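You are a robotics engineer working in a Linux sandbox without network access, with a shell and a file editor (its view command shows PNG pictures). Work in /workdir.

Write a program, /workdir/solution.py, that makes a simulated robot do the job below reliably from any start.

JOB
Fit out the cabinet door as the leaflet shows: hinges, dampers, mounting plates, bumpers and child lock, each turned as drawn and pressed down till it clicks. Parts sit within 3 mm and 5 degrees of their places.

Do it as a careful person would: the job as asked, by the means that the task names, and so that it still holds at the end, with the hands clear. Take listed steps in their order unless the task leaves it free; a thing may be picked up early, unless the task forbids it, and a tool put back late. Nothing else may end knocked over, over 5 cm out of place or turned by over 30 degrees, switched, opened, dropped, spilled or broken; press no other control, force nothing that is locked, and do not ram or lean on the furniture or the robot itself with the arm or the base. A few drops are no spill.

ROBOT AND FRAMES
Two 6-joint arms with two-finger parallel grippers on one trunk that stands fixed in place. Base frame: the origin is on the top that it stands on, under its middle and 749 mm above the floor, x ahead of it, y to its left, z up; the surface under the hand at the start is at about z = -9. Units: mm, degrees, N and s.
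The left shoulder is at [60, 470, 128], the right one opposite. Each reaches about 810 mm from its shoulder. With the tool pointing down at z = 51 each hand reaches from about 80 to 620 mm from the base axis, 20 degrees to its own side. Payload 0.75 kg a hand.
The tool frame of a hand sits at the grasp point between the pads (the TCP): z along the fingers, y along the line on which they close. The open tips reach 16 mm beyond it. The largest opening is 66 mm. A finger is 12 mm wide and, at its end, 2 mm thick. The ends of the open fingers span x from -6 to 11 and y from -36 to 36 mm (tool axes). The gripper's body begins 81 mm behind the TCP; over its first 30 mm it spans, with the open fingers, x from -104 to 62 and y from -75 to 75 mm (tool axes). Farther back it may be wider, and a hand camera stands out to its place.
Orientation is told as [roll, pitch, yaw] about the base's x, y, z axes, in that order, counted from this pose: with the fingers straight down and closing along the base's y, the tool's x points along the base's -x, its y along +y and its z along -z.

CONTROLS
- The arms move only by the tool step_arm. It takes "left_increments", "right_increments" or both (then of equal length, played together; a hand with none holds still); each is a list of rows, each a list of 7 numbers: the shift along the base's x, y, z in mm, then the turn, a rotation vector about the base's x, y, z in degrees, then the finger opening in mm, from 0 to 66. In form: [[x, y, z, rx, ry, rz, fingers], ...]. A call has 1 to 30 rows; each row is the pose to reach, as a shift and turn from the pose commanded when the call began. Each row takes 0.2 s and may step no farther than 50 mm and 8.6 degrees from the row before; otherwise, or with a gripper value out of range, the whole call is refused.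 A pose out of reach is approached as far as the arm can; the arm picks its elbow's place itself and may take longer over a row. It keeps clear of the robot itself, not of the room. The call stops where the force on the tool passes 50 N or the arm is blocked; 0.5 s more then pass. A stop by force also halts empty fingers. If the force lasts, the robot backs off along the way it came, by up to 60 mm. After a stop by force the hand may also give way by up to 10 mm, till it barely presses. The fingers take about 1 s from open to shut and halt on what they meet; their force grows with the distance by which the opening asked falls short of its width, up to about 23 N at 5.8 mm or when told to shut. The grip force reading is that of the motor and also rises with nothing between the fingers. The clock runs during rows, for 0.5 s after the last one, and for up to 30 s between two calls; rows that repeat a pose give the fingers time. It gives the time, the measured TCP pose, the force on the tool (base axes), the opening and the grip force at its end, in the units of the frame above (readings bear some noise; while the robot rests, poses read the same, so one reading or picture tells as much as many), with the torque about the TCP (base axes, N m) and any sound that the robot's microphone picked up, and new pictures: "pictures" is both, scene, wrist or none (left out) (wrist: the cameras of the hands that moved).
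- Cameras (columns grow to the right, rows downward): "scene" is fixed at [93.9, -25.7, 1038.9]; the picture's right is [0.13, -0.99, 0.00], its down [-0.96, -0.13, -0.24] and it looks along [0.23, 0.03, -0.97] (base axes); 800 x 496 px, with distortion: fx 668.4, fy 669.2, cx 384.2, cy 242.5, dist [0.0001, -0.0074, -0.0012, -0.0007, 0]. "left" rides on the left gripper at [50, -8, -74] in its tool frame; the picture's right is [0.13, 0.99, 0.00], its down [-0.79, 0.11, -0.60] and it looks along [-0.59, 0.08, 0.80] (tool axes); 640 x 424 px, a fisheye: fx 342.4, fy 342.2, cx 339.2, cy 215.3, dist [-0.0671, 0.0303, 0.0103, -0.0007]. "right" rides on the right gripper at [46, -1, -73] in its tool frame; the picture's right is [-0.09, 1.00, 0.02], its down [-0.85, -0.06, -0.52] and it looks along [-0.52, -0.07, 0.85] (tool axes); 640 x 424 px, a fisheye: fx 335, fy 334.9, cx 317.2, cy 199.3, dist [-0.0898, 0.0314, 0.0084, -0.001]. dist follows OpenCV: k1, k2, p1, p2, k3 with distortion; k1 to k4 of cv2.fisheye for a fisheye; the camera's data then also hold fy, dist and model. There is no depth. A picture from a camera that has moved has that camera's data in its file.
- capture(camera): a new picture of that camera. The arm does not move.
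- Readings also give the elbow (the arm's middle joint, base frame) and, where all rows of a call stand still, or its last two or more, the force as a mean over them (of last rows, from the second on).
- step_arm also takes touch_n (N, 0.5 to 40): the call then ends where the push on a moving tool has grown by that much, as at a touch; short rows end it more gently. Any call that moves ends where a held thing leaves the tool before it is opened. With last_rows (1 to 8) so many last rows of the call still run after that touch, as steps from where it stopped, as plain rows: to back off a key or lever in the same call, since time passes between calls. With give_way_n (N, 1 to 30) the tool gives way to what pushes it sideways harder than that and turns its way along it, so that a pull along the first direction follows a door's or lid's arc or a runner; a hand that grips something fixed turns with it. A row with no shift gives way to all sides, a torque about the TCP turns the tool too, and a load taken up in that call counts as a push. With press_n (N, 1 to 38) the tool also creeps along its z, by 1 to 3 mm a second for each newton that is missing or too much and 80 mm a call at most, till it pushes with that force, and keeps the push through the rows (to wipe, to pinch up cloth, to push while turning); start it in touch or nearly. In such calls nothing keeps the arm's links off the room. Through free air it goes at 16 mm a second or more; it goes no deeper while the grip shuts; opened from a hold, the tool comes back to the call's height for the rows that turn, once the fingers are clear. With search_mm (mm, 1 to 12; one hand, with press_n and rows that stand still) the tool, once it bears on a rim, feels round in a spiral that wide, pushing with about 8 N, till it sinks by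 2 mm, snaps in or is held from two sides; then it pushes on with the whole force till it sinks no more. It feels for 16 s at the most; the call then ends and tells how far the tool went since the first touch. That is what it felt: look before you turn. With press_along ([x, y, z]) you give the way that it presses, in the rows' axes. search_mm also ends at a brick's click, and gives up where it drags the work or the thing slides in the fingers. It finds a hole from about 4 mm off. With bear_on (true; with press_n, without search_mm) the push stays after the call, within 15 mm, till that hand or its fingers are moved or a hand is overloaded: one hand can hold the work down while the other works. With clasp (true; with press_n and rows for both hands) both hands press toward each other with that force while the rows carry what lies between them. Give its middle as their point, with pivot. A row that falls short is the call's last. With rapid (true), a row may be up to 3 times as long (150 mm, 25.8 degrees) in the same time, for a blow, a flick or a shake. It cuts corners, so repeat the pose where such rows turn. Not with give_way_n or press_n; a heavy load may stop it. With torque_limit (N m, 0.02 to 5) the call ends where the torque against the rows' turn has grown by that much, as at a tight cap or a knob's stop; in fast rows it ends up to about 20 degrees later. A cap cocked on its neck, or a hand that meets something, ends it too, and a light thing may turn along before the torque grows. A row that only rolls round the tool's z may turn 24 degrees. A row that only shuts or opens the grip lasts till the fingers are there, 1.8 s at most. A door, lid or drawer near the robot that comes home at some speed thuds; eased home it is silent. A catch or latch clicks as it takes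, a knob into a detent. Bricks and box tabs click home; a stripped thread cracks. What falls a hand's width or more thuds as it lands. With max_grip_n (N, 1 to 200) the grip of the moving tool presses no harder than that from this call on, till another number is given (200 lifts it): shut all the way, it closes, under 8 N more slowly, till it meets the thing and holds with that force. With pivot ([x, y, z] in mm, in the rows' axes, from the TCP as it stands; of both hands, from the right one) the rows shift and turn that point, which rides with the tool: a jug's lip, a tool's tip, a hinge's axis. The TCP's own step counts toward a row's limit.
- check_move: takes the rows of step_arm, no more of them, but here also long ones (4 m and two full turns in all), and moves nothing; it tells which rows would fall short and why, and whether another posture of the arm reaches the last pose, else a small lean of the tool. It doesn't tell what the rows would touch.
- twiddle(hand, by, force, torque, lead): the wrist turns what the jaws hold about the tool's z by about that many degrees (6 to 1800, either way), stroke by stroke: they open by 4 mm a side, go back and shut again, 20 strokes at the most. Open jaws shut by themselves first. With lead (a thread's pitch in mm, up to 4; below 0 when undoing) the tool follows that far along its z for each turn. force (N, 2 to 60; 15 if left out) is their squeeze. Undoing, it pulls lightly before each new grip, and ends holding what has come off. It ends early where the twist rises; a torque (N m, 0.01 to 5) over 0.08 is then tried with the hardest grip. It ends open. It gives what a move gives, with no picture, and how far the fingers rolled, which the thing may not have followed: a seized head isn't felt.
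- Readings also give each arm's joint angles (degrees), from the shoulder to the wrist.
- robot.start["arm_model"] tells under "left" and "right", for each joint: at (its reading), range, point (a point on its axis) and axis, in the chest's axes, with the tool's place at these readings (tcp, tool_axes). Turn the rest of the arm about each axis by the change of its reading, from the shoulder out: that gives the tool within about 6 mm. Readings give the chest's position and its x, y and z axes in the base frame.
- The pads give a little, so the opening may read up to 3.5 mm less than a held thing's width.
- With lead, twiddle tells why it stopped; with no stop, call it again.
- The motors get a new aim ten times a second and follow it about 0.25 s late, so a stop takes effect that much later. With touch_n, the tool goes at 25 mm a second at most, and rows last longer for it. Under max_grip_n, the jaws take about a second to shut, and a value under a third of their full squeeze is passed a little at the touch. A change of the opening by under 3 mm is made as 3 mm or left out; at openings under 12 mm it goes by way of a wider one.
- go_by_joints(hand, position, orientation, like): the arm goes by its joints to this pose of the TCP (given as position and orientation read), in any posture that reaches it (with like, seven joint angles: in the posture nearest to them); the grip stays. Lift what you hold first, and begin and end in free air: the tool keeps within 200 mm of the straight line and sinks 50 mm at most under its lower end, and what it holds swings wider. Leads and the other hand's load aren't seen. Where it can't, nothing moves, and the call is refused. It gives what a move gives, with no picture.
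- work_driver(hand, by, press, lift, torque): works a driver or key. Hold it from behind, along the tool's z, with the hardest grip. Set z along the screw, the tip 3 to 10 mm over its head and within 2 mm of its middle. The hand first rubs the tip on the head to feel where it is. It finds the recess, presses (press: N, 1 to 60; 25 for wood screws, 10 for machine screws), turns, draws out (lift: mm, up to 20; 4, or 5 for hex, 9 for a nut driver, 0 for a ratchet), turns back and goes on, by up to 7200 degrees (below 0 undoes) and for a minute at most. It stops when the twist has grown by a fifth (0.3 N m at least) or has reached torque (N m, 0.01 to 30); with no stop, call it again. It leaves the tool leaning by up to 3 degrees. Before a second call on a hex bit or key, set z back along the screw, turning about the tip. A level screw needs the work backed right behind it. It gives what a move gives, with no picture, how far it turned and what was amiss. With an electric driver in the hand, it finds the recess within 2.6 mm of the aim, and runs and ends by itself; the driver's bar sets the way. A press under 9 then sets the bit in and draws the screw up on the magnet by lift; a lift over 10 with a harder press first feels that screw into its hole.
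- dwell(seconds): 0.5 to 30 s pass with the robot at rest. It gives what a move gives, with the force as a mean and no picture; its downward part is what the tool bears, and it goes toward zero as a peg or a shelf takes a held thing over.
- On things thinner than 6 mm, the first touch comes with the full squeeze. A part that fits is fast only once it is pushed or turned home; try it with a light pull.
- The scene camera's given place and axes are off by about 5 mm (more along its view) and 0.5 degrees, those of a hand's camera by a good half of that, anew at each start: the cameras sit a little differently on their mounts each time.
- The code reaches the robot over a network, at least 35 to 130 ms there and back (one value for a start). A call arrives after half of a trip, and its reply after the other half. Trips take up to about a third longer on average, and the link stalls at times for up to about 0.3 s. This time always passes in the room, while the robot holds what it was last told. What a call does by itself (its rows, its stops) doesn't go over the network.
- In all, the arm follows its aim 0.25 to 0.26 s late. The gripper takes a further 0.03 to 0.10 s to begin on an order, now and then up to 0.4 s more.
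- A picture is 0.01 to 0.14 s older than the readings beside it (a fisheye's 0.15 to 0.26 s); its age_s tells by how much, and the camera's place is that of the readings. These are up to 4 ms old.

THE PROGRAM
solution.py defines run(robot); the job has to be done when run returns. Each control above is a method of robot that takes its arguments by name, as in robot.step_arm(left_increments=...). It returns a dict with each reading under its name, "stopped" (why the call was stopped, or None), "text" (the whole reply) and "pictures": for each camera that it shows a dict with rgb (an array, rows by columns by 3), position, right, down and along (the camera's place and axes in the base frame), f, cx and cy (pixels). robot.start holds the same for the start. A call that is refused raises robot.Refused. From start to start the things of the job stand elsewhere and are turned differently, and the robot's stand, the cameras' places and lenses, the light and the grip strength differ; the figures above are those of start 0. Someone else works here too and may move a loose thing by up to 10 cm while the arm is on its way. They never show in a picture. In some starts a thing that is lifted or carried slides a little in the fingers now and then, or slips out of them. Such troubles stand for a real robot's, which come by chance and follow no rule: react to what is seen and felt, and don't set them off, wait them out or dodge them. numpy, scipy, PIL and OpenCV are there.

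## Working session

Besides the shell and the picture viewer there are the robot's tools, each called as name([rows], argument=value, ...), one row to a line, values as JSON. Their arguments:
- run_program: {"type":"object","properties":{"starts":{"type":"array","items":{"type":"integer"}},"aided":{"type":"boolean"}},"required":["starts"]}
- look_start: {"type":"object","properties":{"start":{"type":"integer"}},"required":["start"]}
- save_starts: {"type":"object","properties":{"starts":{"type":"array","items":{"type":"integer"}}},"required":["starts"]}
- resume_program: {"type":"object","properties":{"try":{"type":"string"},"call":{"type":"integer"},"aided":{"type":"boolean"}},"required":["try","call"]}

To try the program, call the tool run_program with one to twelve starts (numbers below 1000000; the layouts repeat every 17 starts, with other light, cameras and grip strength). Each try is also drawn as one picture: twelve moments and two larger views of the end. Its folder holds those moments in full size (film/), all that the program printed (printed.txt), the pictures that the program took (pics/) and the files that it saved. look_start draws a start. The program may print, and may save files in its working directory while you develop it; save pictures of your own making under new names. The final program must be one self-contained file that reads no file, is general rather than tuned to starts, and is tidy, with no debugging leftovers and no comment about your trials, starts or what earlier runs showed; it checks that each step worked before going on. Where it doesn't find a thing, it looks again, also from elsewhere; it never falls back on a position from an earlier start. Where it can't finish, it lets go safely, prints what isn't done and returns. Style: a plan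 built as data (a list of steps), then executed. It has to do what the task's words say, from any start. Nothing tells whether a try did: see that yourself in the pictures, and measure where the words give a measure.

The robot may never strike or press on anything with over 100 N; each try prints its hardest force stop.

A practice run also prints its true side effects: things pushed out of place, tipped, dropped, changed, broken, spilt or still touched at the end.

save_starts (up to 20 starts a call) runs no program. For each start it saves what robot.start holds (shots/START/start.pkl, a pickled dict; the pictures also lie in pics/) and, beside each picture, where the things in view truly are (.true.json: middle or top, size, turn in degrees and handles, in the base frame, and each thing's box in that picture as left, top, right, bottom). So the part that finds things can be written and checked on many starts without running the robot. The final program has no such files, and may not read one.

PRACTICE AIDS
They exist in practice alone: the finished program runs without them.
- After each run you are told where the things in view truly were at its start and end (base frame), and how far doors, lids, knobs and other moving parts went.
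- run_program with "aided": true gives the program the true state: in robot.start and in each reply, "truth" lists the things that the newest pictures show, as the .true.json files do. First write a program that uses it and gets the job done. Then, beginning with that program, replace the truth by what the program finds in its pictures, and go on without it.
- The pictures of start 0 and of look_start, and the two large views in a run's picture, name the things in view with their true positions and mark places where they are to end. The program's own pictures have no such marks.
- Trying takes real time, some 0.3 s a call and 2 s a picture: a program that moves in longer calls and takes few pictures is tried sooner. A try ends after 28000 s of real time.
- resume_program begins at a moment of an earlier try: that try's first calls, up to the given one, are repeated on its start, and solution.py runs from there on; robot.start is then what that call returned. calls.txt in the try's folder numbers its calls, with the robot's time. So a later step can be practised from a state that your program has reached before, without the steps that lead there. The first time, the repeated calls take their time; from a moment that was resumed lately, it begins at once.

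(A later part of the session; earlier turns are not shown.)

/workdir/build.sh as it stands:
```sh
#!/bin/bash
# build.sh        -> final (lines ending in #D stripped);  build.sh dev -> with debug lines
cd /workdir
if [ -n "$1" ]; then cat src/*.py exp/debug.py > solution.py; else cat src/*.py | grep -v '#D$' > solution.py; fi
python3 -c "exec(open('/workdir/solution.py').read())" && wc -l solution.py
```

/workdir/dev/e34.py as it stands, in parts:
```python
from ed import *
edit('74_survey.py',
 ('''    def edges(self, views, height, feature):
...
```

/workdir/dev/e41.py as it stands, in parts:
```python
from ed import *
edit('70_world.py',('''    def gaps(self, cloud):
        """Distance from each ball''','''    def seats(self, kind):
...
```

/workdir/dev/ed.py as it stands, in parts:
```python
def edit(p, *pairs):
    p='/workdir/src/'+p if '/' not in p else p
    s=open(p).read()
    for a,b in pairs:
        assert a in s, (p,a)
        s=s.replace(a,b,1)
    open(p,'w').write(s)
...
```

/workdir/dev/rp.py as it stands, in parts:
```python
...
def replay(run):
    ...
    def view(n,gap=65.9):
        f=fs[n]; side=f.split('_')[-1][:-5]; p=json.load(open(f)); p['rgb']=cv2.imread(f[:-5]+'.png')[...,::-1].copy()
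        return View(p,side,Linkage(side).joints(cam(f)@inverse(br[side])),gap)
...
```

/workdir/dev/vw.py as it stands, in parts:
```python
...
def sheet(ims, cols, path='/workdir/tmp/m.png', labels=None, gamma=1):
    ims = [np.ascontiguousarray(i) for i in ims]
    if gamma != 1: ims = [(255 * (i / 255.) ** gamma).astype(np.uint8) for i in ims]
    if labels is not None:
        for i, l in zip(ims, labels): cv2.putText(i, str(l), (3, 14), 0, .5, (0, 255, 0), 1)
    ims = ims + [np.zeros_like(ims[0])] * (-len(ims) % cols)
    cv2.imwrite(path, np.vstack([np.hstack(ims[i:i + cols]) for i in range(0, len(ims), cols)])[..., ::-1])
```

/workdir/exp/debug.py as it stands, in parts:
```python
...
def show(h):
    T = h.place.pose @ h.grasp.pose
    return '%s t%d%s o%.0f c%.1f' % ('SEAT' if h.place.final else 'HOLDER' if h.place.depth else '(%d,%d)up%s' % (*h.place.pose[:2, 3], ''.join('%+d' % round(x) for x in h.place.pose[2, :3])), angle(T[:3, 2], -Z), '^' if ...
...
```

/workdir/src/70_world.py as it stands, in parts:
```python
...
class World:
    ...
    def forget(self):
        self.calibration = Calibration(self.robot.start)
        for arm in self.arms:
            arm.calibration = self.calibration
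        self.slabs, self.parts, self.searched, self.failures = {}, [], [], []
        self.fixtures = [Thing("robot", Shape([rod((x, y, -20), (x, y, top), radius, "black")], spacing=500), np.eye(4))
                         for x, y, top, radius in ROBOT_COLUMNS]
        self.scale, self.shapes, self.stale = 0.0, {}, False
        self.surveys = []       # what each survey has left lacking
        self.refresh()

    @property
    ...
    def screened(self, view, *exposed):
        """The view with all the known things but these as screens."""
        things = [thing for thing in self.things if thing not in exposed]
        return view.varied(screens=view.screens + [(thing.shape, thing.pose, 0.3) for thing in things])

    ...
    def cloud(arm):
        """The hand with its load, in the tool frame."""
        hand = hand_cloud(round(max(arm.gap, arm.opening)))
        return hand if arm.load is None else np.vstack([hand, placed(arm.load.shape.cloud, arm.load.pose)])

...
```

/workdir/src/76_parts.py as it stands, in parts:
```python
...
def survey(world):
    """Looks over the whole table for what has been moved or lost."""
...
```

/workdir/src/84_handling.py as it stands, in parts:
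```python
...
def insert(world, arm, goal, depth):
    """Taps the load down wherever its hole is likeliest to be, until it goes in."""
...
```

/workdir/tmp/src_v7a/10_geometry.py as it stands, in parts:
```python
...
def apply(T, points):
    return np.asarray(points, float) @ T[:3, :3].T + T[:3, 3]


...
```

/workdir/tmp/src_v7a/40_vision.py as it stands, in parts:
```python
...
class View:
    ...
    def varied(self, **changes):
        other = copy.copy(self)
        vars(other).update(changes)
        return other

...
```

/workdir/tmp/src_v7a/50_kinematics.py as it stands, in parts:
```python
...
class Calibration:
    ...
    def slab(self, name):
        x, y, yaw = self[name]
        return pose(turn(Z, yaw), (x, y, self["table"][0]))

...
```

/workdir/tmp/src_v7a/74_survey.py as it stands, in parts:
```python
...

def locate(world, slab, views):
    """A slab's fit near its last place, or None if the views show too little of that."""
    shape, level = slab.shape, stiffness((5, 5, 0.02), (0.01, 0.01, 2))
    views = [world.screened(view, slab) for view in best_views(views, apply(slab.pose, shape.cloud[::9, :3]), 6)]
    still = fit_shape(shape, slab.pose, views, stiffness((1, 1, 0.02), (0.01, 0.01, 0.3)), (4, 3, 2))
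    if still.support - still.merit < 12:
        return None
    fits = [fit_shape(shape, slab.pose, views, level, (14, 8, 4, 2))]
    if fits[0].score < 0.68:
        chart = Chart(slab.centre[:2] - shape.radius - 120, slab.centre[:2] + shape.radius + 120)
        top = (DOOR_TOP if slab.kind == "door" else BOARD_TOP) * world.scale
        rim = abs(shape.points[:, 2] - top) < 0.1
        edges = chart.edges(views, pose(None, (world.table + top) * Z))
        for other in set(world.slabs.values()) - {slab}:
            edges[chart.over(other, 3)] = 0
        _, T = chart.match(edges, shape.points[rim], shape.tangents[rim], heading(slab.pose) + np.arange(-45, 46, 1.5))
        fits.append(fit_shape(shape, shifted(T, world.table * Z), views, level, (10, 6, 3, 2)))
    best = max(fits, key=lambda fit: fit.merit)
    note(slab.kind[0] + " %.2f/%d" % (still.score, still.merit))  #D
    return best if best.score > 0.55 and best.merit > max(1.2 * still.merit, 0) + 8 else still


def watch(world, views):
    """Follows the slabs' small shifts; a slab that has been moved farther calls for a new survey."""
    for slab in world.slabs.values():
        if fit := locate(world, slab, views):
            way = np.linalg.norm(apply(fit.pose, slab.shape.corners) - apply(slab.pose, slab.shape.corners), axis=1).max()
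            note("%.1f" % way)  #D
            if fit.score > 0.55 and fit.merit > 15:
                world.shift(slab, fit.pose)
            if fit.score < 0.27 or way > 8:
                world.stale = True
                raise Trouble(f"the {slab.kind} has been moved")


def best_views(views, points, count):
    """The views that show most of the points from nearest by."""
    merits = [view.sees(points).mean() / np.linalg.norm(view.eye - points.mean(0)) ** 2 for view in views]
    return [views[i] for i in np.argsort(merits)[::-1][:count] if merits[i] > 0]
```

View /workdir/tmp/m.png

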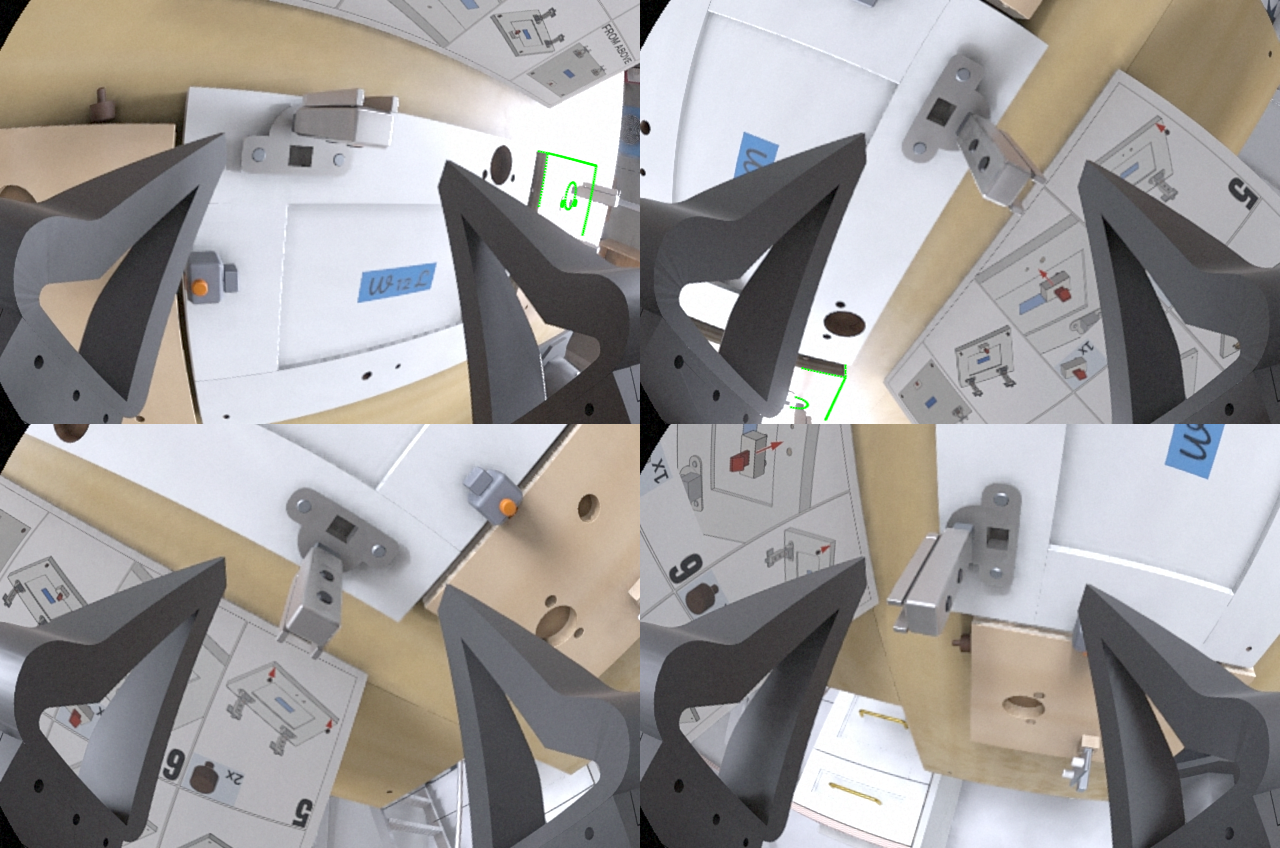

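```bash
cd /workdir && export OMP_NUM_THREADS=1 OPENBLAS_NUM_THREADS=1; cat runs/046_start383/printed.txt; grep -n go_by runs/046_start383/calls.txt | tr '\n' ';'; python - <<'EOF'
import cv2, numpy as np
im=cv2.imread('runs/046_start381/pics/346_left.png'); p=im[115:150,560:610].reshape(-1,3); print(p.mean(0),p.std(0),p.min(0))
import glob
for run in sorted(glob.glob('runs/046_*')+glob.glob('runs/033_*')+glob.glob('runs/026_*')):
    M=[];F=[]
    for f in sorted(glob.glob(run+'/pics/*t.png'))[::4]:
        s=cv2.GaussianBlur(cv2.imread(f).astype(np.float32),(0,0),.7); e=cv2.erode(s.min(2),np.ones((7,7))); M.append(e.max()); F.append((e>235).mean())
    if M: print(run,len(M),np.percentile(M,[10,50,90,100]).round(),np.percentile(F,[50,90,100]).round(3))
EOF
```

```text
fit the first damper: the left arm stopped: it does not get where it should
The door is fitted out.
3:3 7.5 s go_by_joints;31:31 56.6 s go_by_joints;107:107 156.2 s go_by_joints;174:174 269.7 s go_by_joints;190:190 299.1 s go_by_joints;283:283 427.1 s go_by_joints;375:375 551.4 s go_by_joints;404:404 597.7 s go_by_joints;467:467 697.6 s go_by_joints;503:503 748.5 s go_by_joints;598:598 879.5 s go_by_joints;646:646 955.5 s go_by_joints;707:707 1046.7 s go_by_joints;791:791 1163.2 s go_by_joints;894:894 1293.7 s go_by_joints;1043:1043 1485.0 s go_by_joints;1108:1108 1594.8 s go_by_joints;1160:1160 1678.6 s go_by_joints;1175:1175 1710.2 s go_by_joints;1302:1302 1889.9 s go_by_joints;[254.28342857 254.22857143 254.24914286] [1.04071937 1.08931733 1.0731459 ] [250 250 250]
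runs/026_start300 58 [158. 184. 208. 239.] [0. 0. 0.]
runs/026_start301 61 [137. 178. 247. 253.] [0.    0.001 0.018]
runs/026_start302 76 [183. 211. 242. 255.] [0.    0.003 0.022]
runs/026_start303 61 [164. 210. 244. 255.] [0.    0.001 0.036]
runs/026_start304 64 [195. 226. 250. 255.] [0.    0.004 0.041]
runs/026_start305 58 [185. 227. 254. 254.] [0.    0.018 0.096]
runs/026_start306 304 [170. 212. 254. 255.] [0.    0.005 0.042]
runs/026_start307 57 [173. 220. 253. 254.] [0.    0.008 0.025]
runs/033_start368 60 [191. 247. 254. 255.] [0.001 0.021 0.044]
runs/033_start369 63 [203. 229. 253. 254.] [0.    0.003 0.021]
runs/033_start370 81 [188. 235. 254. 254.] [0.    0.017 0.047]
runs/033_start371 74 [190. 220. 242. 254.] [0.    0.003 0.026]
runs/033_start372 63 [180. 218. 253. 254.] [0.    0.008 0.024]
runs/033_start373 69 [146. 211. 229. 243.] [0.    0.    0.001]
runs/046_start380 73 [190. 222. 253. 255.] [0.    0.007 0.011]
runs/046_start381 170 [211. 250. 254. 254.] [0.002 0.046 0.192]
runs/046_start382 80 [178. 218. 237. 247.] [0.    0.    0.007]
runs/046_start383 62 [187. 233. 254. 255.] [0.    0.011 0.034]
runs/046_start384 76 [213. 233. 249. 253.] [0.    0.012 0.036]
runs/046_start385 57 [161. 206. 246. 254.] [0.    0.001 0.029]
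```

```bash
cd /workdir && export OMP_NUM_THREADS=1 OPENBLAS_NUM_THREADS=1; python dev/j1.py 046_start383 460 660 | cut -c1-170
```

```text
243 243
     S3.2 D1.1
462 pic 507 left [315.8  38.7  96.2] [59.  29.7 72.4  0.9 75.7 45.4] tilt 2
     S3.3 D1.0
465 pic 510 left [323.   16.3  94.7] [ 59.5  35.1  63.4   1.   79.7 131.1] tilt 2
     S7.8 G0.8 S4.6 D1.1
470 pic 516 right [329.8   1.7 119. ] [ 52.1  20.4  92.1  36.3  40.6 120.2] tilt 39
     S1.8 D1.1
473 pic 519 right [332.4   0.4  44.9] [ 51.7  27.   97.4  47.7  31.6 106. ] tilt 40
     S1.1 S0.9 S1.0 S0.9 S1.0 S0.9 S1.0 S1.4 S2.1 D1.1
484 pic 530 right [331.8  22.8  55.2] [ 53.6  28.7  91.9  42.5  33.1 113.8] tilt 39
     S7.0 D1.1 D1.0
488 pic 534 right [325.6  38.6 142.7] [ 73.   23.1  88.4 -53.8  41.   75.5] tilt 50
     S2.1 D1.1
491 pic 537 right [326.4  37.4  54.6] [ 73.   31.2  93.3 -67.   35.2  92.6] tilt 50
     S1.6 S1.0 S0.9 S1.0 S0.7 S0.8 S1.1 S1.8 S1.4 S5.9 S1.4 G0.8 S5.7 S2.2 D1.1 D1.0
508 pic 555 left [347.8  25.8  99.6] [  56.7   36.    61.     1.    81.1 -131.9] tilt 2
     S3.2 D1.1
511 pic 558 left [339.5  48.1  99.7] [ 56.1  30.4  70.6   0.9  76.7 -47.2] tilt 2
     S3.2 D1.1
514 pic 561 left [315.9  39.6 100.2] [59.  29.4 72.2  0.8 76.3 45.8] tilt 2
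     S3.2 D1.1 D1.0
518 pic 565 left [323.9  16.5  97.3] [ 59.4  34.9  63.3   0.9  79.9 131.2] tilt 2
     S4.8 D1.1 D1.1
522 pic 570 left [346.2  38.7 129.6] [52.1 33.5 60.3 11.4 85.9 81.7] tilt 11
     S1.7 D1.1
525 pic 573 left [347.9  38.   70.9] [52.  35.8 67.6 11.6 76.3 79.8] tilt 11
     S1.0 S1.0 S1.4 S0.9 S1.0 S1.1 S1.0 S2.0 S2.1 D1.1
536 pic 584 left [341.1  37.5  70.7] [52.6 35.5 68.1 11.6 76.7 81. ] tilt 11
     S7.7 S1.6 D1.1 D1.0
541 pic 589 left [387.1 132.4 141.9] [  48.5   17.3   83.9   -6.5   70.6 -122.8] tilt 10
     S1.9 D1.1
544 pic 592 left [387.7 131.1  61.4] [  48.6   22.2   92.4   -7.3   57.1 -120.9] tilt 10
     S1.1 S1.0 S0.9 S1.0 S0.7 S0.8 S0.7 S0.8 S1.1 S1.2 S1.0 S1.0 S0.9 S1.0 S1.5 S0.8 S0.8 S0.7 S1.4 S1.3 S2.2 D1.1
567 pic 616 left [432.9 135.8 121.5] [  41.5   28.9   68.9    1.    80.5 -132.5] tilt 2
     S4.9 D1.1
570 pic 619 left [413.4 166.7  95.9] [ 34.   24.2  83.1  16.2  73.8 -34.4] tilt 16
     S2.6 D1.1
573 pic 622 left [385.7 138.5  98.4] [45.  22.8 83.4  1.2 72.4 45.4] tilt 2
     S3.4 D1.0
576 pic 625 left [407.  106.5  96.4] [ 45.7  42.9  50.1   1.7 100.1 105.9] tilt 13
     S7.5 S0.7 D1.1
580 pic 629 left [396.3 129.  139.8] [ 52.6  18.6  84.  -18.8  69.4 -16.1] tilt 20
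     S1.6 D1.1
583 pic 632 left [396.5 129.1  74.9] [ 52.5  22.2  91.4 -20.5  58.6 -12.4] tilt 20
     S1.0 S1.0 S0.9 S1.0 S1.0 S0.9 S1.0 S1.2 S1.1 S1.0 S0.9 S2.8 S1.3 S4.5 G0.8 S4.4 D1.1
601 pic 651 right [ 456.  -113.8   80.2] [ 42.9  39.1  59.2  -2.6  81.7 135.5] tilt 3
     S3.4 D1.0
604 pic 654 right [ 438.2 -144.    81.7] [41.5 31.5 72.2 -1.8 76.3 48.6] tilt 2
     S3.2 D1.1
607 pic 657 right [ 470.5 -166.6   79.7] [ 37.5  34.   68.3  -2.8  77.8 -45.3] tilt 3
     S3.2 D1.1
610 pic 660 right [ 489.5 -137.9   80.5] [  38.4   41.8   54.2   -1.9   84.  -129.5] tilt 2
     S9.8 S0.7 D1.1
614 pic 664 right [ 475.8 -141.5  127.3] [ 36.1  46.3  37.6   6.  103.9  46.7] tilt 10
     S1.9 D1.1
617 pic 668 right [ 477.7 -143.7   44.6] [36.  47.3 51.6  5.3 89.2 44.9] tilt 10
     S1.7 S1.0 S1.3 S1.2 S1.4 S0.9 S1.1 S1.5 S2.2 D1.0
628 pic 679 right [ 469.8 -139.8   49. ] [36.5 45.8 53.5  6.2 88.5 45.4] tilt 10
     S7.6 D1.0
631 pic 682 right [333.7  34.2 131.4] [ 58.9  45.9  37.4   7.6  91.4 121.6] tilt 9
     S2.1 D1.1
634 pic 685 right [336.7  32.5  45.1] [ 58.5  46.5  52.8   7.9  75.6 118.5] tilt 9
     S1.1 S1.0 S1.0 S0.7 S0.9 S0.7 S0.8 S1.0 S2.2 S1.7 S5.5 G0.8 S4.6 D1.0 D1.1
650 pic 702 left [318.9  16.3  96.1] [ 59.9  34.2  64.8   1.   78.7 131. ] tilt 3
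     S3.3 D1.0
653 pic 705 left [315.3  41.7  96.6] [58.8 29.1 73.4  1.  75.4 45.6] tilt 2
     S3.2 D1.1
656 pic 708 left [337.9  51.3  95.4] [ 56.   30.1  71.9   1.1  76.1 -47. ] tilt 2
     S3.2 D1.1
659 pic 711 left [346.6  29.   94.5] [  56.6   35.4   63.     1.    79.8 -131.6] tilt 2
```

```bash
cd /workdir && export OMP_NUM_THREADS=1 OPENBLAS_NUM_THREADS=1; python dev/j1.py 046_start383 330 470 | cut -c1-170
```

```text
243 243
     S1.2 S0.9 S1.0 S0.9 S0.8 S0.8 S0.7 S1.0 S0.9 S1.0 S1.0 S1.2 S0.9 S2.2 S1.0 S0.7 S0.8 S0.7 S0.8 S1.4 S1.5 S2.6 D1.1
345 pic 385 right [430.9 -71.7 119.9] [  47.2   18.2   93.4   -0.9   33.3 -130.5] tilt 35
     S3.2 D1.1
348 pic 388 right [433.6 -80.8 115. ] [ 46.7  27.8  73.2  -1.6  63.9 -45.6] tilt 15
     S2.8 D1.0 D1.1
352 pic 392 right [434.8 -72.4 118.5] [41.9 43.7 44.5 13.2 93.5 15.7] tilt 13
     S4.2 D1.0
355 pic 395 right [394.3 -52.2 112.3] [ 52.4  17.2  96.5  -5.7  31.4 137.8] tilt 35
     S4.3 D1.0
358 pic 398 right [447.2 -43.  133.3] [48.3 41.1 46.  -1.4 83.  91.5] tilt 10
     S0.8 D1.1 D1.1
362 pic 402 right [448.5 -43.5 119.3] [48.4 41.  48.8 -2.  80.1 91.6] tilt 10
     S1.0 S1.0 S1.0 S1.1 S1.2 S1.0 S1.1 S1.2 S1.2 S2.4 S1.6 S4.6 G0.9 S4.0 D1.0
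378 pic 419 left [236.9 381.8  95.3] [ 23.7 -15.6 134.    2.9  74.1 110.2] tilt 13
     S2.4 D1.0
381 pic 422 left [221.1 406.4  78.9] [ 19.3 -18.4 140.2   2.   71.   46.3] tilt 13
     S3.4 D1.1 D1.0
385 pic 427 left [231.7 429.1  77. ] [ 13.1 -17.3 139.6   0.3  70.7 -49.4] tilt 13
     S4.5 D1.0
388 pic 430 left [245.  430.9 101.8] [  10.6  -29.3  142.3    1.4   64.8 -137.4] tilt 3
     S10.5 S2.9 D1.1
392 pic 434 left [234.  452.4 125.2] [-24.4 -14.7 135.2  26.1  89.3  34.9] tilt 39
     S2.1 D1.0
395 pic 437 left [234.6 453.6  33.9] [-24.5  -0.4 142.9  27.8  69.4  24.5] tilt 38
     S1.0 S1.0 S0.9 S0.8 S0.7 S0.8 D1.1 S1.7 G0.8 S3.9 D1.0 D1.1
408 pic 451 left [238.2 381.2  95. ] [ 23.6 -15.1 133.7   3.   74.2 110. ] tilt 13
     S2.4 D1.0
411 pic 454 left [219.3 405.6  79.3] [ 19.8 -18.6 140.3   2.   71.3  47.2] tilt 13
     S3.2 D1.1
414 pic 457 left [231.5 429.2  76.7] [ 13.2 -17.3 139.7   0.2  70.6 -48.6] tilt 13
     S4.5 D1.1 D1.0
418 pic 461 left [244.1 431.1 101.6] [  10.6  -29.4  142.4    1.4   65.  -136.7] tilt 2
     S13.3 D1.1
421 pic 465 left [218.8 404.7 125.8] [ 35.7 -23.5 135.2 -11.6  82.3 -36.5] tilt 18
     S1.8 D1.1 D1.0
425 pic 469 left [219.1 403.   43.7] [ 35.8 -13.1 144.8 -12.6  62.5 -32.2] tilt 18
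     S1.0 S1.0 S0.9 S1.0 S0.9 S1.0 S0.9 S1.4 S2.1 D1.1
436 pic 480 left [215.4 414.3  48.5] [ 34.2 -15.5 146.  -13.3  63.8 -34.1] tilt 18
     S8.4 S1.3 D1.1
440 pic 484 left [326.7  29.4 138.1] [ 65.4  34.4  58.1 -17.3  89.7 -77. ] tilt 17
     S2.0 D1.1
443 pic 487 left [327.9  29.9  50.1] [ 65.4  37.8  69.3 -18.1  75.6 -72.5] tilt 18
     S1.1 S1.0 S1.0 S0.9 S0.8 S0.7 S0.8 S1.0 S1.3 S1.6 S2.4 D1.1
456 pic 501 left [350.2  25.8  95.6] [  56.5   36.2   61.4    0.8   80.2 -131.5] tilt 2
     S3.4 D1.0
459 pic 504 left [338.8  47.9  96.9] [ 56.2  30.4  71.1   0.9  76.1 -47.3] tilt 3
     S3.2 D1.1
462 pic 507 left [315.8  38.7  96.2] [59.  29.7 72.4  0.9 75.7 45.4] tilt 2
     S3.3 D1.0
465 pic 510 left [323.   16.3  94.7] [ 59.5  35.1  63.4   1.   79.7 131.1] tilt 2
     S7.8 G0.8 S4.6 D1.1
470 pic 516 right [329.8   1.7 119. ] [ 52.1  20.4  92.1  36.3  40.6 120.2] tilt 39
```

```bash
cd /workdir && export OMP_NUM_THREADS=1 OPENBLAS_NUM_THREADS=1; python - <<'EOF'
import sys; sys.path.insert(0,'dev')
from vw import *
sheet([cv2.imread(f'runs/046_start383/pics/{n}_left.png')[...,::-1] for n in (434,437,465,469)],2,labels=(434,437,465,469))
EOF
cat src/50_kinematics.py | head -110; grep -n "ROBOT_COLUMNS" -A3 src/30_models.py
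```

```text
# ---------------------------------------------------------------- arm model and its calibration

SIDES = {"left": -1.0, "right": 1.0}
TOOL_DOWN = np.diag([-1.0, 1.0, -1.0])


def read_tool(reply, side):
    rotation = Rotation.from_euler("xyz", reply[side + "_orientation"], degrees=True).as_matrix()
    return pose(rotation @ TOOL_DOWN, reply[side + "_position"])


class Linkage:
    """The six joints of one arm (degrees), with the elbow up and the wrist bent downward."""

    UPPER, FORE, HAND, SPAN, CRANK = 305.9, 300.0, 199.8, 600.2, 11.3
    LOW = np.array([-100, -45, 27, -125, 14, -168.0])
    HIGH = np.array([89, 66, 166, 125, 119, 168.0])
    FOOT_TOP, FOOT_BERTHS = -66.0, [((0, 0, 200), 152), ((-30, 0, 93), 202)]

    def __init__(self, side):
        self.sign = SIDES[side]
        self.shoulder = np.array([60, -470 * self.sign, 128.0])

    def chain(self, q):
        """The tool's pose, and a point and the direction of each joint's axis."""
        waist = turn(Z, self.sign * q[0])
        elbow = self.shoulder + waist @ turn(Y, q[1] + self.CRANK)[:, 2] * self.UPPER
        forearm = waist @ turn(Y, q[1] + q[2]) @ turn(Z, self.sign * q[3])
        wrist = elbow + forearm[:, 2] * self.FORE
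        hand = forearm @ turn(Y, q[4]) @ turn(Z, self.sign * q[5])
        points = [self.shoulder, self.shoulder, elbow, wrist, wrist, wrist]
        axes = [self.sign * Z, waist[:, 1], waist[:, 1], self.sign * forearm[:, 2], forearm[:, 1], self.sign * hand[:, 2]]
        return pose(hand, wrist + hand[:, 2] * self.HAND), np.array(points), np.array(axes)

    def tool(self, q):
        return self.chain(q)[0]

    def jacobian(self, q, point=(0, 0, 0)):
        """Millimetres and degrees that a point of the tool moves for a degree of each joint."""
        T, points, axes = self.chain(q)
        return np.c_[np.radians(np.cross(axes, apply(T, point) - points)), axes].T

    def joints(self, T, longest=UPPER + FORE - 1e-6):
        """The posture for a pose of the tool, or for each of a stack of poses."""
        x, y, z = (T[..., :3, 3] - T[..., :3, 2] * self.HAND - self.shoulder).T
        reach = np.clip(np.sqrt(x * x + y * y + z * z), 50, longest)
        bend = np.arccos((reach ** 2 - self.UPPER ** 2 - self.FORE ** 2) / (2 * self.UPPER * self.FORE))
        lift = np.arccos((reach ** 2 + self.UPPER ** 2 - self.FORE ** 2) / (2 * self.UPPER * reach))
        waist, upper = np.arctan2(y, x), np.arctan2(np.hypot(x, y), z) - lift
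        hand = Rotation.from_euler("ZY", np.stack([waist, upper + bend], -1)).inv().as_matrix() @ T[..., :3, :3]
        roll, spin = np.arctan2(hand[..., 1, 2], hand[..., 0, 2]), np.arctan2(hand[..., 2, 1], -hand[..., 2, 0])
        pitch = np.arccos(np.clip(hand[..., 2, 2], -1, 1))
        angles = np.stack([self.sign * waist, upper, bend, self.sign * roll, pitch, self.sign * spin], -1)
        return np.degrees(angles) + [0, -self.CRANK, self.CRANK, 0, 0, 0]

    def margin(self, q):
        """Degrees left to the nearest limit, or till a point of the hand comes too near the arm's own foot."""
        upper, fore = (Rotation.from_euler("Y", q[..., 1:2] + bend, degrees=True) for bend in (self.CRANK, q[..., 2:3]))
        hand = fore * Rotation.from_euler("ZYZ", q[..., 3:], degrees=True)
        wrist = upper.apply(self.UPPER * Z) + fore.apply(self.FORE * Z) - self.FOOT_TOP * Z
        rooms = [np.linalg.norm(np.maximum(wrist + hand.apply(point), (-np.inf, -np.inf, 0)), axis=-1) - berth
                 for point, berth in self.FOOT_BERTHS]
        return np.minimum(np.minimum(q - self.LOW, self.HIGH - q).min(-1), np.min(rooms, axis=0) / 3)


@dataclass
class Sighting:
    """A slab's pose in a hand camera, measured at one posture and assumed scale."""
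    side: str
    joints: np.ndarray
    slab: str
    relative: np.ndarray
    scale: float
    information: np.ndarray
    linear: tuple = None


class Calibration:
    """Least-squares estimate of the arms' errors, the things' scale and the slabs' places on the table."""

    def __init__(self, start):
        self.blocks, self.sightings = {}, []
        self.values, self.expected, self.spreads = np.zeros((3, 0))
        self.linkages = {side: Linkage(side) for side in SIDES}
        self.brackets = {}      # the cameras' given places in the tool frame
        for side in SIDES:
            picture = start["pictures"][side]
            axes = Rotation.from_matrix(np.array([picture[k] for k in ("right", "down", "along")]).T).as_matrix()
            self.brackets[side] = inverse(read_tool(start, side)) @ pose(axes, picture["position"])
            self.declare(side + " joints", np.zeros(6), [1.5, 1.5, 1.5, 3, 3, 4])
            self.declare(side + " stand", np.zeros(5), [4, 4, 2, 0.006, 0.006])
            self.declare(side + " mount", np.zeros(6), [0.2, 0.2, 0.4, 0.002, 0.002, 0.001])
        self.mounts = dict(self.brackets)
        self.declare("table", [-5], [15])
        self.declare("scale", [1], [0.06])

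    def declare(self, name, expected, spreads):
        self.blocks[name] = np.arange(len(expected)) + len(self.values)
        self.values = np.r_[self.values, expected]
        self.expected = np.r_[self.expected, expected]
        self.spreads = np.r_[self.spreads, spreads]

    def __getitem__(self, name):
        return self.values[self.blocks[name]]

    def stand(self, side):
        shoulder, error = self.linkages[side].shoulder, self[side + " stand"]
        return nudged(pose(None, shoulder), np.r_[error, 0]) @ pose(None, -shoulder)

    def tool(self, side, joints):
89:ROBOT_COLUMNS = [(0, 0, 115, 60), (0, 0, 900, 25), (60, 470, 170, 78), (60, -470, 170, 78), (60, 470, 9, 98), (60, -470, 9, 98)]
90-TIP = np.array([3.4, 0.2, 15.85])       # the middle between the fingertips, in the tool frame
91-FINGER_SECTIONS = [(15.85, -1.57, 8.42, -0.05, 1.7), (-42, -22.4, 19.8, 5.76, 27.5),
92-                   (-51, -26, 28, 6.6, 31.5), (-66, -28, 30, 8, 34)]
```

View /workdir/tmp/m.png

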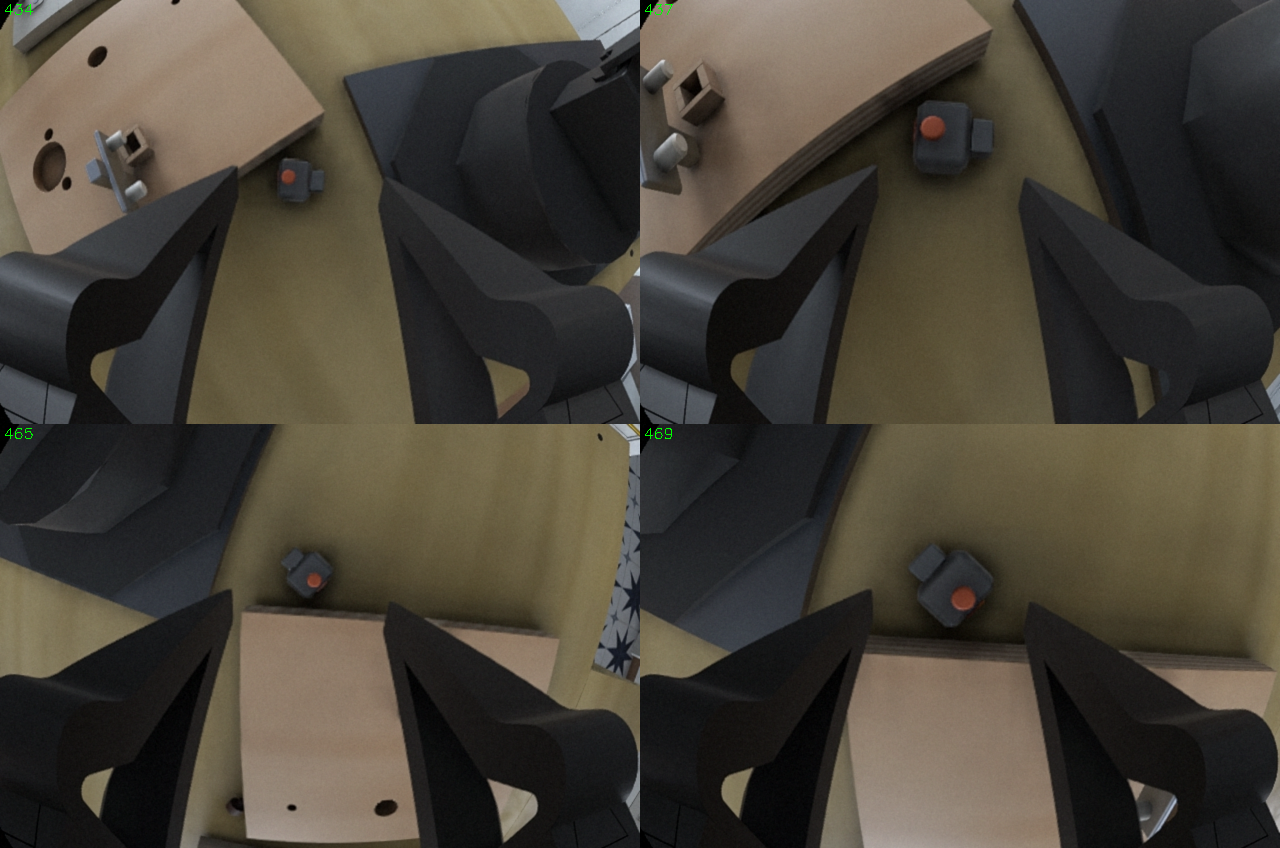

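```bash
cd /workdir && export OMP_NUM_THREADS=1 OPENBLAS_NUM_THREADS=1; cat dev/ed.py; cat > dev/e45.py <<'EOF'
from ed import *
edit('74_survey.py',
('''def locate(world, slab, views):
''','''def without_glare(view):
    """The view without the patches that are washed out to white, in which no edge can show."""
    return view.varied(field=view.field & (cv2.erode(view.smooth.min(2), np.ones((7, 7))) < 245))


def locate(world, slab, views):
'''),
('''    views = [world.screened(view, slab) for view in best_views(views, apply(slab.pose, shape.cloud[::9, :3]), 6)]
''','''    views = [world.screened(without_glare(view), slab) for view in best_views(views, apply(slab.pose, shape.cloud[::9, :3]), 6)]
'''),
('''    """Follows the slabs' small shifts; a slab that has been moved farther calls for a new survey."""
''','''    """Follows the slabs' small shifts; a slab that has been moved farther calls for a new survey.

    So does one that hardly shows at its place, unless surveys have found it there three times all the same."""
'''),
('''            if fit.score < 0.27 or way > 8:
                world.stale = True
''','''            if way > 8 or fit.score < 0.27 and sum(np.linalg.norm(slab.centre - place) < 8 for place in world.alarms) < 3:
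                world.stale = True
                world.alarms.append(slab.centre)
'''))
edit('70_world.py',
('''        self.surveys = []       # what each survey has left lacking
''','''        self.surveys = []       # what each survey has left lacking
        self.alarms = []        # the places of the slabs that called for a survey
'''))
EOF
cd dev && python e45.py && python rp.py
```

```text
def edit(p, *pairs):
    p='/workdir/src/'+p if '/' not in p else p
    s=open(p).read()
    for a,b in pairs:
        assert a in s, (p,a)
        s=s.replace(a,b,1)
    open(p,'w').write(s)
def between(p, a, b, new):
    p='/workdir/src/'+p if '/' not in p else p
    s=open(p).read(); i=s.index(a); j=s.index(b,i) if b else len(s)
    open(p,'w').write(s[:i]+new+s[j:])
door [347.04  49.85   2.05] (np.float64(0.6761097121331736), np.float64(698.9460161520524), np.float64(337.4744045656872))
left board [311.54 308.29  10.05] (np.float64(0.7105979648329267), np.float64(165.61119102906778), np.float64(84.3905706096834))
right board [ 378.   -230.47   10.05] (np.float64(0.401916339637124), np.float64(15.035022577063842), np.float64(2.2921040191285))
```

```bash
cd /workdir/dev && export OMP_NUM_THREADS=1 OPENBLAS_NUM_THREADS=1; cat > rp2.py <<'EOF'
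from rp import *
w,V,N=replay(sys.argv[1])
G=locate.__globals__; wg=G['without_glare']
n=0;t=time.time()
for k in N[48:]:
    v=V(k)
    if (wg(v).field!=v.field).mean()<0.002: continue
    n+=1
    for s in w.slabs.values():
        R=[]
        for f in (lambda v:v, wg):
            G['without_glare']=f; fit=locate(w,s,[v])
            R.append(fit and (round(fit.score,2),round(fit.merit),round(np.linalg.norm(apply(fit.pose, s.shape.corners) - apply(s.pose, s.shape.corners), axis=1).max(),1)))
        if any(r and (r[0]<.35 or r[2]>3) for r in R): print(k,s.kind,*[r and tuple(map(float,r)) for r in R],flush=True)
    DBG['notes'].clear()
print(n,time.time()-t)
EOF
timeout 560 python rp2.py 046_start381
```

```text
346 right board (0.22, -5.0, 1.1) None
468 right board (0.23, -5.0, 1.1) None
487 right board (0.3, -4.0, 1.1) (0.38, 2.0, 1.1)
502 right board (0.34, 0.0, 0.6) (0.38, 2.0, 0.8)
579 right board (0.22, -5.0, 1.0) None
729 right board (0.23, -4.0, 0.5) None
847 right board (0.24, -4.0, 0.8) None
876 right board (0.29, -4.0, 1.1) (0.37, 2.0, 1.1)
889 right board (0.31, -3.0, 0.2) (0.41, 4.0, 0.2)
892 right board (0.3, -3.0, 0.8) (0.37, 1.0, 0.8)
967 right board (0.24, -4.0, 0.6) None
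1117 right board (0.23, -5.0, 0.8) None
1229 right board (0.22, -5.0, 1.0) None
1259 right board (0.31, -3.0, 0.8) (0.38, 2.0, 0.9)
1272 right board (0.3, -3.0, 0.6) (0.4, 3.0, 0.6)
1275 right board (0.31, -2.0, 0.8) (0.39, 2.0, 0.8)
1357 right board (0.23, -5.0, 1.1) None
1490 right board (0.23, -5.0, 0.9) None
1600 right board (0.23, -5.0, 0.7) None
1619 right board (0.31, -3.0, 1.8) (0.39, 3.0, 1.8)
1632 right board (0.3, -4.0, 0.6) (0.39, 3.0, 0.6)
1635 right board (0.3, -3.0, 0.8) (0.37, 1.0, 0.8)
1710 right board (0.23, -5.0, 0.6) None
1848 right board (0.23, -4.0, 1.0) None
2014 right board (0.25, -6.0, 0.4) (0.25, -6.0, 0.4)
2433 left board (0.66, 36.0, 3.1) (0.66, 36.0, 3.1)
2704 right board (0.26, -8.0, 0.4) (0.26, -8.0, 0.4)
276 273.07638001441956
```

```bash
cd /workdir && export OMP_NUM_THREADS=1 OPENBLAS_NUM_THREADS=1; ./build.sh && cp solution.py tmp/final_v9.py && diff tmp/final_v8.py solution.py; python -c "import solution" && python -m pyflakes solution.py 2>/dev/null; grep -nE "#D|\bsay\(|\bnote\(|\bkeep\(|open\(|pickle|truth" solution.py; ls tmp/DROP tmp/STOPS tmp/USE_CACHE 2>&1; df -h /workdir | tail -1
```

```text
2343 solution.py
955a956
>         self.alarms = []        # the places of the slabs that called for a survey
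1314a1316,1320
> def without_glare(view):
>     """The view without the patches that are washed out to white, in which no edge can show."""
>     return view.varied(field=view.field & (cv2.erode(view.smooth.min(2), np.ones((7, 7))) < 245))
> 
> 
1318c1324
<     views = [world.screened(view, slab) for view in best_views(views, apply(slab.pose, shape.cloud[::9, :3]), 6)]
---
>     views = [world.screened(without_glare(view), slab) for view in best_views(views, apply(slab.pose, shape.cloud[::9, :3]), 6)]
1337c1343,1345
<     """Follows the slabs' small shifts; a slab that has been moved farther calls for a new survey."""
---
>     """Follows the slabs' small shifts; a slab that has been moved farther calls for a new survey.
> 
>     So does one that hardly shows at its place, unless surveys have found it there three times all the same."""
1343c1351
<             if fit.score < 0.27 or way > 8:
---
>             if way > 8 or fit.score < 0.27 and sum(np.linalg.norm(slab.centre - place) < 8 for place in world.alarms) < 3:
1344a1353
>                 world.alarms.append(slab.centre)
ls: cannot access 'tmp/DROP': No such file or directory
ls: cannot access 'tmp/STOPS': No such file or directory
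ls: cannot access 'tmp/USE_CACHE': No such file or directory
/dev/vda        252G   20G   62G  24% /
```

run_program(starts=[386,387,388,389,390,391])

```text
start 386: the program ran to its end; ended at 2450 s after 1597 calls; force stops 0; side effects: none; picture: runs/048_start386/film.png
truly, at the start (base frame, mm): bored cabinet door middle [403.0, 64.0, 5.0], turned -82.0 degrees; cup hinge middle [361.0, 346.0, 46.0], turned -88.0 degrees; cup hinge middle [434.0, -216.0, 46.0], turned -83.0 degrees; hinge damper middle [288.0, 293.0, 24.0], turned 111.0 degrees; hinge damper middle [532.0, -217.0, 3.0], turned 20.0 degrees; mounting plate middle [277.0, 369.0, 45.0], turned 94.0 degrees; mounting plate middle [375.0, -270.0, 45.0], turned 91.0 degrees; door bumper middle [430.0, 346.0, 1.0], turned 71.0 degrees; door bumper middle [332.0, -126.0, 1.0], turned 41.0 degrees; child lock middle [295.0, -269.0, 34.0], turned -85.0 degrees; second hinge board middle [367.0, -222.0, 12.0], turned -85.0 degrees; door leaflet middle [640.0, 24.0, 121.0], turned -84.0 degrees; first hinge board middle [293.0, 344.0, 12.0], turned -88.0 degrees
truly, at the end (base frame, mm): bored cabinet door middle [404.0, 64.0, 5.0], turned -82.0 degrees; cup hinge middle [486.0, 166.0, 43.0], turned -82.0 degrees; cup hinge middle [510.0, -14.0, 43.0], turned -83.0 degrees; hinge damper middle [475.0, 165.0, 23.0], turned -82.0 degrees; hinge damper middle [499.0, -15.0, 23.0], turned -83.0 degrees; mounting plate middle [511.0, 170.0, 64.0], turned -81.0 degrees; mounting plate middle [535.0, -11.0, 64.0], turned -83.0 degrees; door bumper middle [288.0, 183.0, 16.0], turned -106.0 degrees; door bumper middle [323.0, -82.0, 16.0], turned -82.0 degrees; child lock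 middle [318.0, 52.0, 31.0], turned -83.0 degrees; first hinge board middle [293.0, 344.0, 12.0], turned -88.0 degrees; second hinge board middle [367.0, -222.0, 12.0], turned -85.0 degrees
fit the first hinge: the hinge has slid in the fingers
fit the second mounting plate: the plate has slid in the fingers
fit the second mounting plate: the left arm stopped: stopped in row 5 (left hand): the held thing left the tool; the commanded pose is now the measured one
fit the second mounting plate: the plate has slipped out of the left hand
fit the second mounting plate: the fingers missed the plate
fit the second mounting plate: the plate has slid in the fingers
The door is fitted out.

start 387: the program ran to its end; ended at 1981 s after 1359 calls; force stops 0; side effects: none; picture: runs/048_start387/film.png
truly, at the start (base frame, mm): bored cabinet door middle [399.0, 99.0, 9.0], turned -80.0 degrees; cup hinge middle [406.0, 367.0, 52.0], turned -91.0 degrees; cup hinge middle [479.0, -162.0, 52.0], turned -77.0 degrees; hinge damper middle [311.0, 256.0, 9.0], turned 107.0 degrees; hinge damper middle [445.0, -293.0, 9.0], turned 91.0 degrees; mounting plate middle [349.0, 392.0, 50.0], turned 81.0 degrees; mounting plate middle [425.0, -199.0, 50.0], turned 103.0 degrees; door bumper middle [209.0, 351.0, 5.0], turned -1.0 degrees; door bumper middle [309.0, -298.0, 5.0], turned -54.0 degrees; child lock middle [266.0, -185.0, 12.0], turned 103.0 degrees; second hinge board middle [411.0, -175.0, 17.0], turned -79.0 degrees; door leaflet middle [638.0, 135.0, 123.0], turned -85.0 degrees; first hinge board middle [337.0, 368.0, 17.0], turned -91.0 degrees
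truly, at the end (base frame, mm): bored cabinet door middle [401.0, 98.0, 9.0], turned -79.0 degrees; cup hinge middle [479.0, 209.0, 49.0], turned -79.0 degrees; cup hinge middle [514.0, 25.0, 49.0], turned -78.0 degrees; hinge damper middle [468.0, 206.0, 28.0], turned -79.0 degrees; hinge damper middle [503.0, 23.0, 28.0], turned -79.0 degrees; mounting plate middle [504.0, 214.0, 70.0], turned -79.0 degrees; mounting plate middle [540.0, 31.0, 70.0], turned -78.0 degrees; door bumper middle [275.0, 213.0, 21.0], turned 168.0 degrees; door bumper middle [327.0, -56.0, 21.0], turned -58.0 degrees; child lock middle [314.0, 81.0, 36.0], turned -79.0 degrees; first hinge board middle [337.0, 368.0, 17.0], turned -91.0 degrees; second hinge board middle [411.0, -175.0, 17.0], turned -79.0 degrees
The door is fitted out.

start 388: the program ran to its end; ended at 2039 s after 1363 calls; force stops 0; side effects: none; picture: runs/048_start388/film.png
truly, at the start (base frame, mm): bored cabinet door middle [292.0, 43.0, 9.0], turned -10.0 degrees; cup hinge middle [442.0, 283.0, 23.0], turned -149.0 degrees; cup hinge middle [398.0, -340.0, 10.0], turned 136.0 degrees; hinge damper middle [400.0, 290.0, 28.0], turned 0.0 degrees; hinge damper middle [240.0, -97.0, 8.0], turned -158.0 degrees; mounting plate middle [300.0, 331.0, 49.0], turned 155.0 degrees; mounting plate middle [309.0, -275.0, 49.0], turned 92.0 degrees; door bumper middle [243.0, 360.0, 6.0], turned -170.0 degrees; door bumper middle [158.0, -274.0, 6.0], turned -160.0 degrees; child lock middle [141.0, -323.0, 12.0], turned -100.0 degrees; first hinge board middle [355.0, 314.0, 17.0], turned -21.0 degrees; second hinge board middle [281.0, -240.0, 17.0], turned -83.0 degrees
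truly, at the end (base frame, mm): bored cabinet door middle [292.0, 44.0, 9.0], turned -10.0 degrees; cup hinge middle [218.0, 153.0, 48.0], turned -10.0 degrees; cup hinge middle [397.0, 122.0, 48.0], turned -9.0 degrees; hinge damper middle [395.0, 111.0, 28.0], turned -10.0 degrees; hinge damper middle [217.0, 142.0, 28.0], turned -10.0 degrees; mounting plate middle [223.0, 177.0, 68.0], turned -10.0 degrees; mounting plate middle [401.0, 147.0, 68.0], turned -9.0 degrees; door bumper middle [406.0, -76.0, 20.0], turned -109.0 degrees; door bumper middle [144.0, -31.0, 20.0], turned -67.0 degrees; child lock middle [277.0, -40.0, 35.0], turned -10.0 degrees; first hinge board middle [355.0, 314.0, 17.0], turned -21.0 degrees; second hinge board middle [281.0, -240.0, 17.0], turned -83.0 degrees
fit the child lock: the right arm stopped: it does not get where it should
The door is fitted out.

start 389: the program ran to its end; ended at 7023 s after 4502 calls; force stops 0; side effects: none; picture: runs/048_start389/film.png
truly, at the start (base frame, mm): bored cabinet door middle [341.0, 24.0, 3.0], turned -85.0 degrees; cup hinge middle [375.0, 290.0, 46.0], turned -87.0 degrees; cup hinge middle [474.0, -173.0, 16.0], turned -137.0 degrees; hinge damper middle [403.0, 403.0, 3.0], turned -107.0 degrees; hinge damper middle [264.0, -363.0, 3.0], turned -125.0 degrees; mounting plate middle [296.0, 351.0, 45.0], turned 80.0 degrees; mounting plate middle [346.0, -300.0, 45.0], turned 108.0 degrees; door bumper middle [444.0, 216.0, -1.0], turned -148.0 degrees; door bumper middle [406.0, -222.0, 12.0], turned -83.0 degrees; child lock middle [272.0, -286.0, 33.0], turned -85.0 degrees; first hinge board middle [303.0, 287.0, 11.0], turned -87.0 degrees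; second hinge board middle [349.0, -237.0, 11.0], turned -85.0 degrees
truly, at the end (base frame, mm): bored cabinet door middle [341.0, 24.0, 3.0], turned -85.0 degrees; cup hinge middle [432.0, 129.0, 43.0], turned -85.0 degrees; cup hinge middle [449.0, -63.0, 43.0], turned -85.0 degrees; hinge damper middle [421.0, 128.0, 22.0], turned -84.0 degrees; hinge damper middle [437.0, -64.0, 22.0], turned -85.0 degrees; mounting plate middle [459.0, 131.0, 65.0], turned -85.0 degrees; mounting plate middle [476.0, -61.0, 65.0], turned -85.0 degrees; door bumper middle [224.0, 156.0, 14.0], turned -42.0 degrees; door bumper middle [405.0, -222.0, 12.0], turned -132.0 degrees; child lock middle [272.0, -286.0, 33.0], turned -85.0 degrees; first hinge board middle [303.0, 287.0, 11.0], turned -87.0 degrees; second hinge board middle [349.0, -237.0, 11.0], turned -85.0 degrees
fit the second bumper: the bumper is not where it was
fit the second bumper: the bumper is not where it was
fit the second bumper: no bumper is to be seen
fit the second bumper: no bumper is to be seen
fit the second bumper: no bumper is to be seen
fit the second bumper: no bumper is to be seen
fit the second bumper: no bumper is to be seen
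fit the second bumper: no bumper is to be seen
fit the second bumper: no bumper is to be seen
fit the second bumper: no bumper is to be seen
fit the second bumper: no bumper is to be seen
fit the second bumper: the left arm stopped: it does not get where it should
fit the second bumper: no bumper is to be seen
fit the second bumper: the bumper is not where it was
fit the second bumper: no bumper is to be seen
Not done: fit the second bumper; fit the child lock

start 390: the program ran to its end; ended at 1801 s after 1175 calls; force stops 0; side effects: none; picture: runs/048_start390/film.png
truly, at the start (base frame, mm): bored cabinet door middle [328.0, 83.0, 10.0], turned -180.0 degrees; cup hinge middle [369.0, 341.0, 51.0], turned -79.0 degrees; cup hinge middle [401.0, -128.0, 21.0], turned 13.0 degrees; hinge damper middle [298.0, 437.0, 12.0], turned -60.0 degrees; hinge damper middle [363.0, -321.0, 10.0], turned -17.0 degrees; mounting plate middle [315.0, 379.0, 49.0], turned 97.0 degrees; mounting plate middle [309.0, -241.0, 49.0], turned 114.0 degrees; door bumper middle [301.0, 228.0, 7.0], turned -93.0 degrees; door bumper middle [295.0, -321.0, 8.0], turned -155.0 degrees; child lock middle [220.0, -269.0, 38.0], turned -82.0 degrees; first hinge board middle [304.0, 332.0, 18.0], turned -82.0 degrees; second hinge board middle [287.0, -219.0, 18.0], turned -82.0 degrees
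truly, at the end (base frame, mm): bored cabinet door middle [327.0, 81.0, 10.0], turned -180.0 degrees; cup hinge middle [239.0, -12.0, 48.0], turned 180.0 degrees; cup hinge middle [417.0, -12.0, 48.0], turned -180.0 degrees; hinge damper middle [239.0, -2.0, 28.0], turned -180.0 degrees; hinge damper middle [417.0, -1.0, 28.0], turned -180.0 degrees; mounting plate middle [417.0, -36.0, 68.0], turned 180.0 degrees; mounting plate middle [239.0, -37.0, 68.0], turned 180.0 degrees; door bumper middle [458.0, 179.0, 21.0], turned 88.0 degrees; door bumper middle [196.0, 177.0, 21.0], turned -19.0 degrees; child lock middle [327.0, 165.0, 36.0], turned -180.0 degrees; first hinge board middle [303.0, 331.0, 18.0], turned -82.0 degrees; second hinge board middle [287.0, -219.0, 18.0], turned -82.0 degrees
fit the second hinge: the hinge has slid in the fingers
fit the first mounting plate: the plate has slid in the fingers
The door is fitted out.

start 391: the program ran to its end; ended at 1880 s after 1238 calls; force stops 0; side effects: none; picture: runs/048_start391/film.png
truly, at the start (base frame, mm): bored cabinet door middle [350.0, 55.0, 2.0], turned -88.0 degrees; cup hinge middle [399.0, 335.0, 45.0], turned -104.0 degrees; cup hinge middle [445.0, -239.0, 45.0], turned -90.0 degrees; hinge damper middle [313.0, 235.0, 0.0], turned -75.0 degrees; hinge damper middle [426.0, -130.0, 0.0], turned -57.0 degrees; mounting plate middle [348.0, 369.0, 43.0], turned 58.0 degrees; mounting plate middle [383.0, -257.0, 43.0], turned 88.0 degrees; door bumper middle [317.0, 462.0, -2.0], turned 54.0 degrees; door bumper middle [331.0, -342.0, -2.0], turned -40.0 degrees; child lock middle [192.0, -245.0, 5.0], turned -61.0 degrees; second hinge board middle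 [375.0, -239.0, 10.0], turned -90.0 degrees; door leaflet middle [626.0, -29.0, 114.0], turned -82.0 degrees; first hinge board middle [331.0, 351.0, 10.0], turned -104.0 degrees
truly, at the end (base frame, mm): bored cabinet door middle [350.0, 55.0, 2.0], turned -88.0 degrees; cup hinge middle [444.0, 153.0, 42.0], turned -87.0 degrees; cup hinge middle [452.0, -35.0, 42.0], turned -87.0 degrees; hinge damper middle [432.0, 153.0, 21.0], turned -87.0 degrees; hinge damper middle [441.0, -35.0, 21.0], turned -87.0 degrees; mounting plate middle [470.0, 154.0, 63.0], turned -88.0 degrees; mounting plate middle [478.0, -33.0, 63.0], turned -88.0 degrees; door bumper middle [241.0, 189.0, 14.0], turned 51.0 degrees; door bumper middle [253.0, -87.0, 14.0], turned -45.0 degrees; child lock middle [261.0, 51.0, 29.0], turned -87.0 degrees; first hinge board middle [331.0, 351.0, 10.0], turned -104.0 degrees; second hinge board middle [375.0, -239.0, 10.0], turned -90.0 degrees
The door is fitted out.
```

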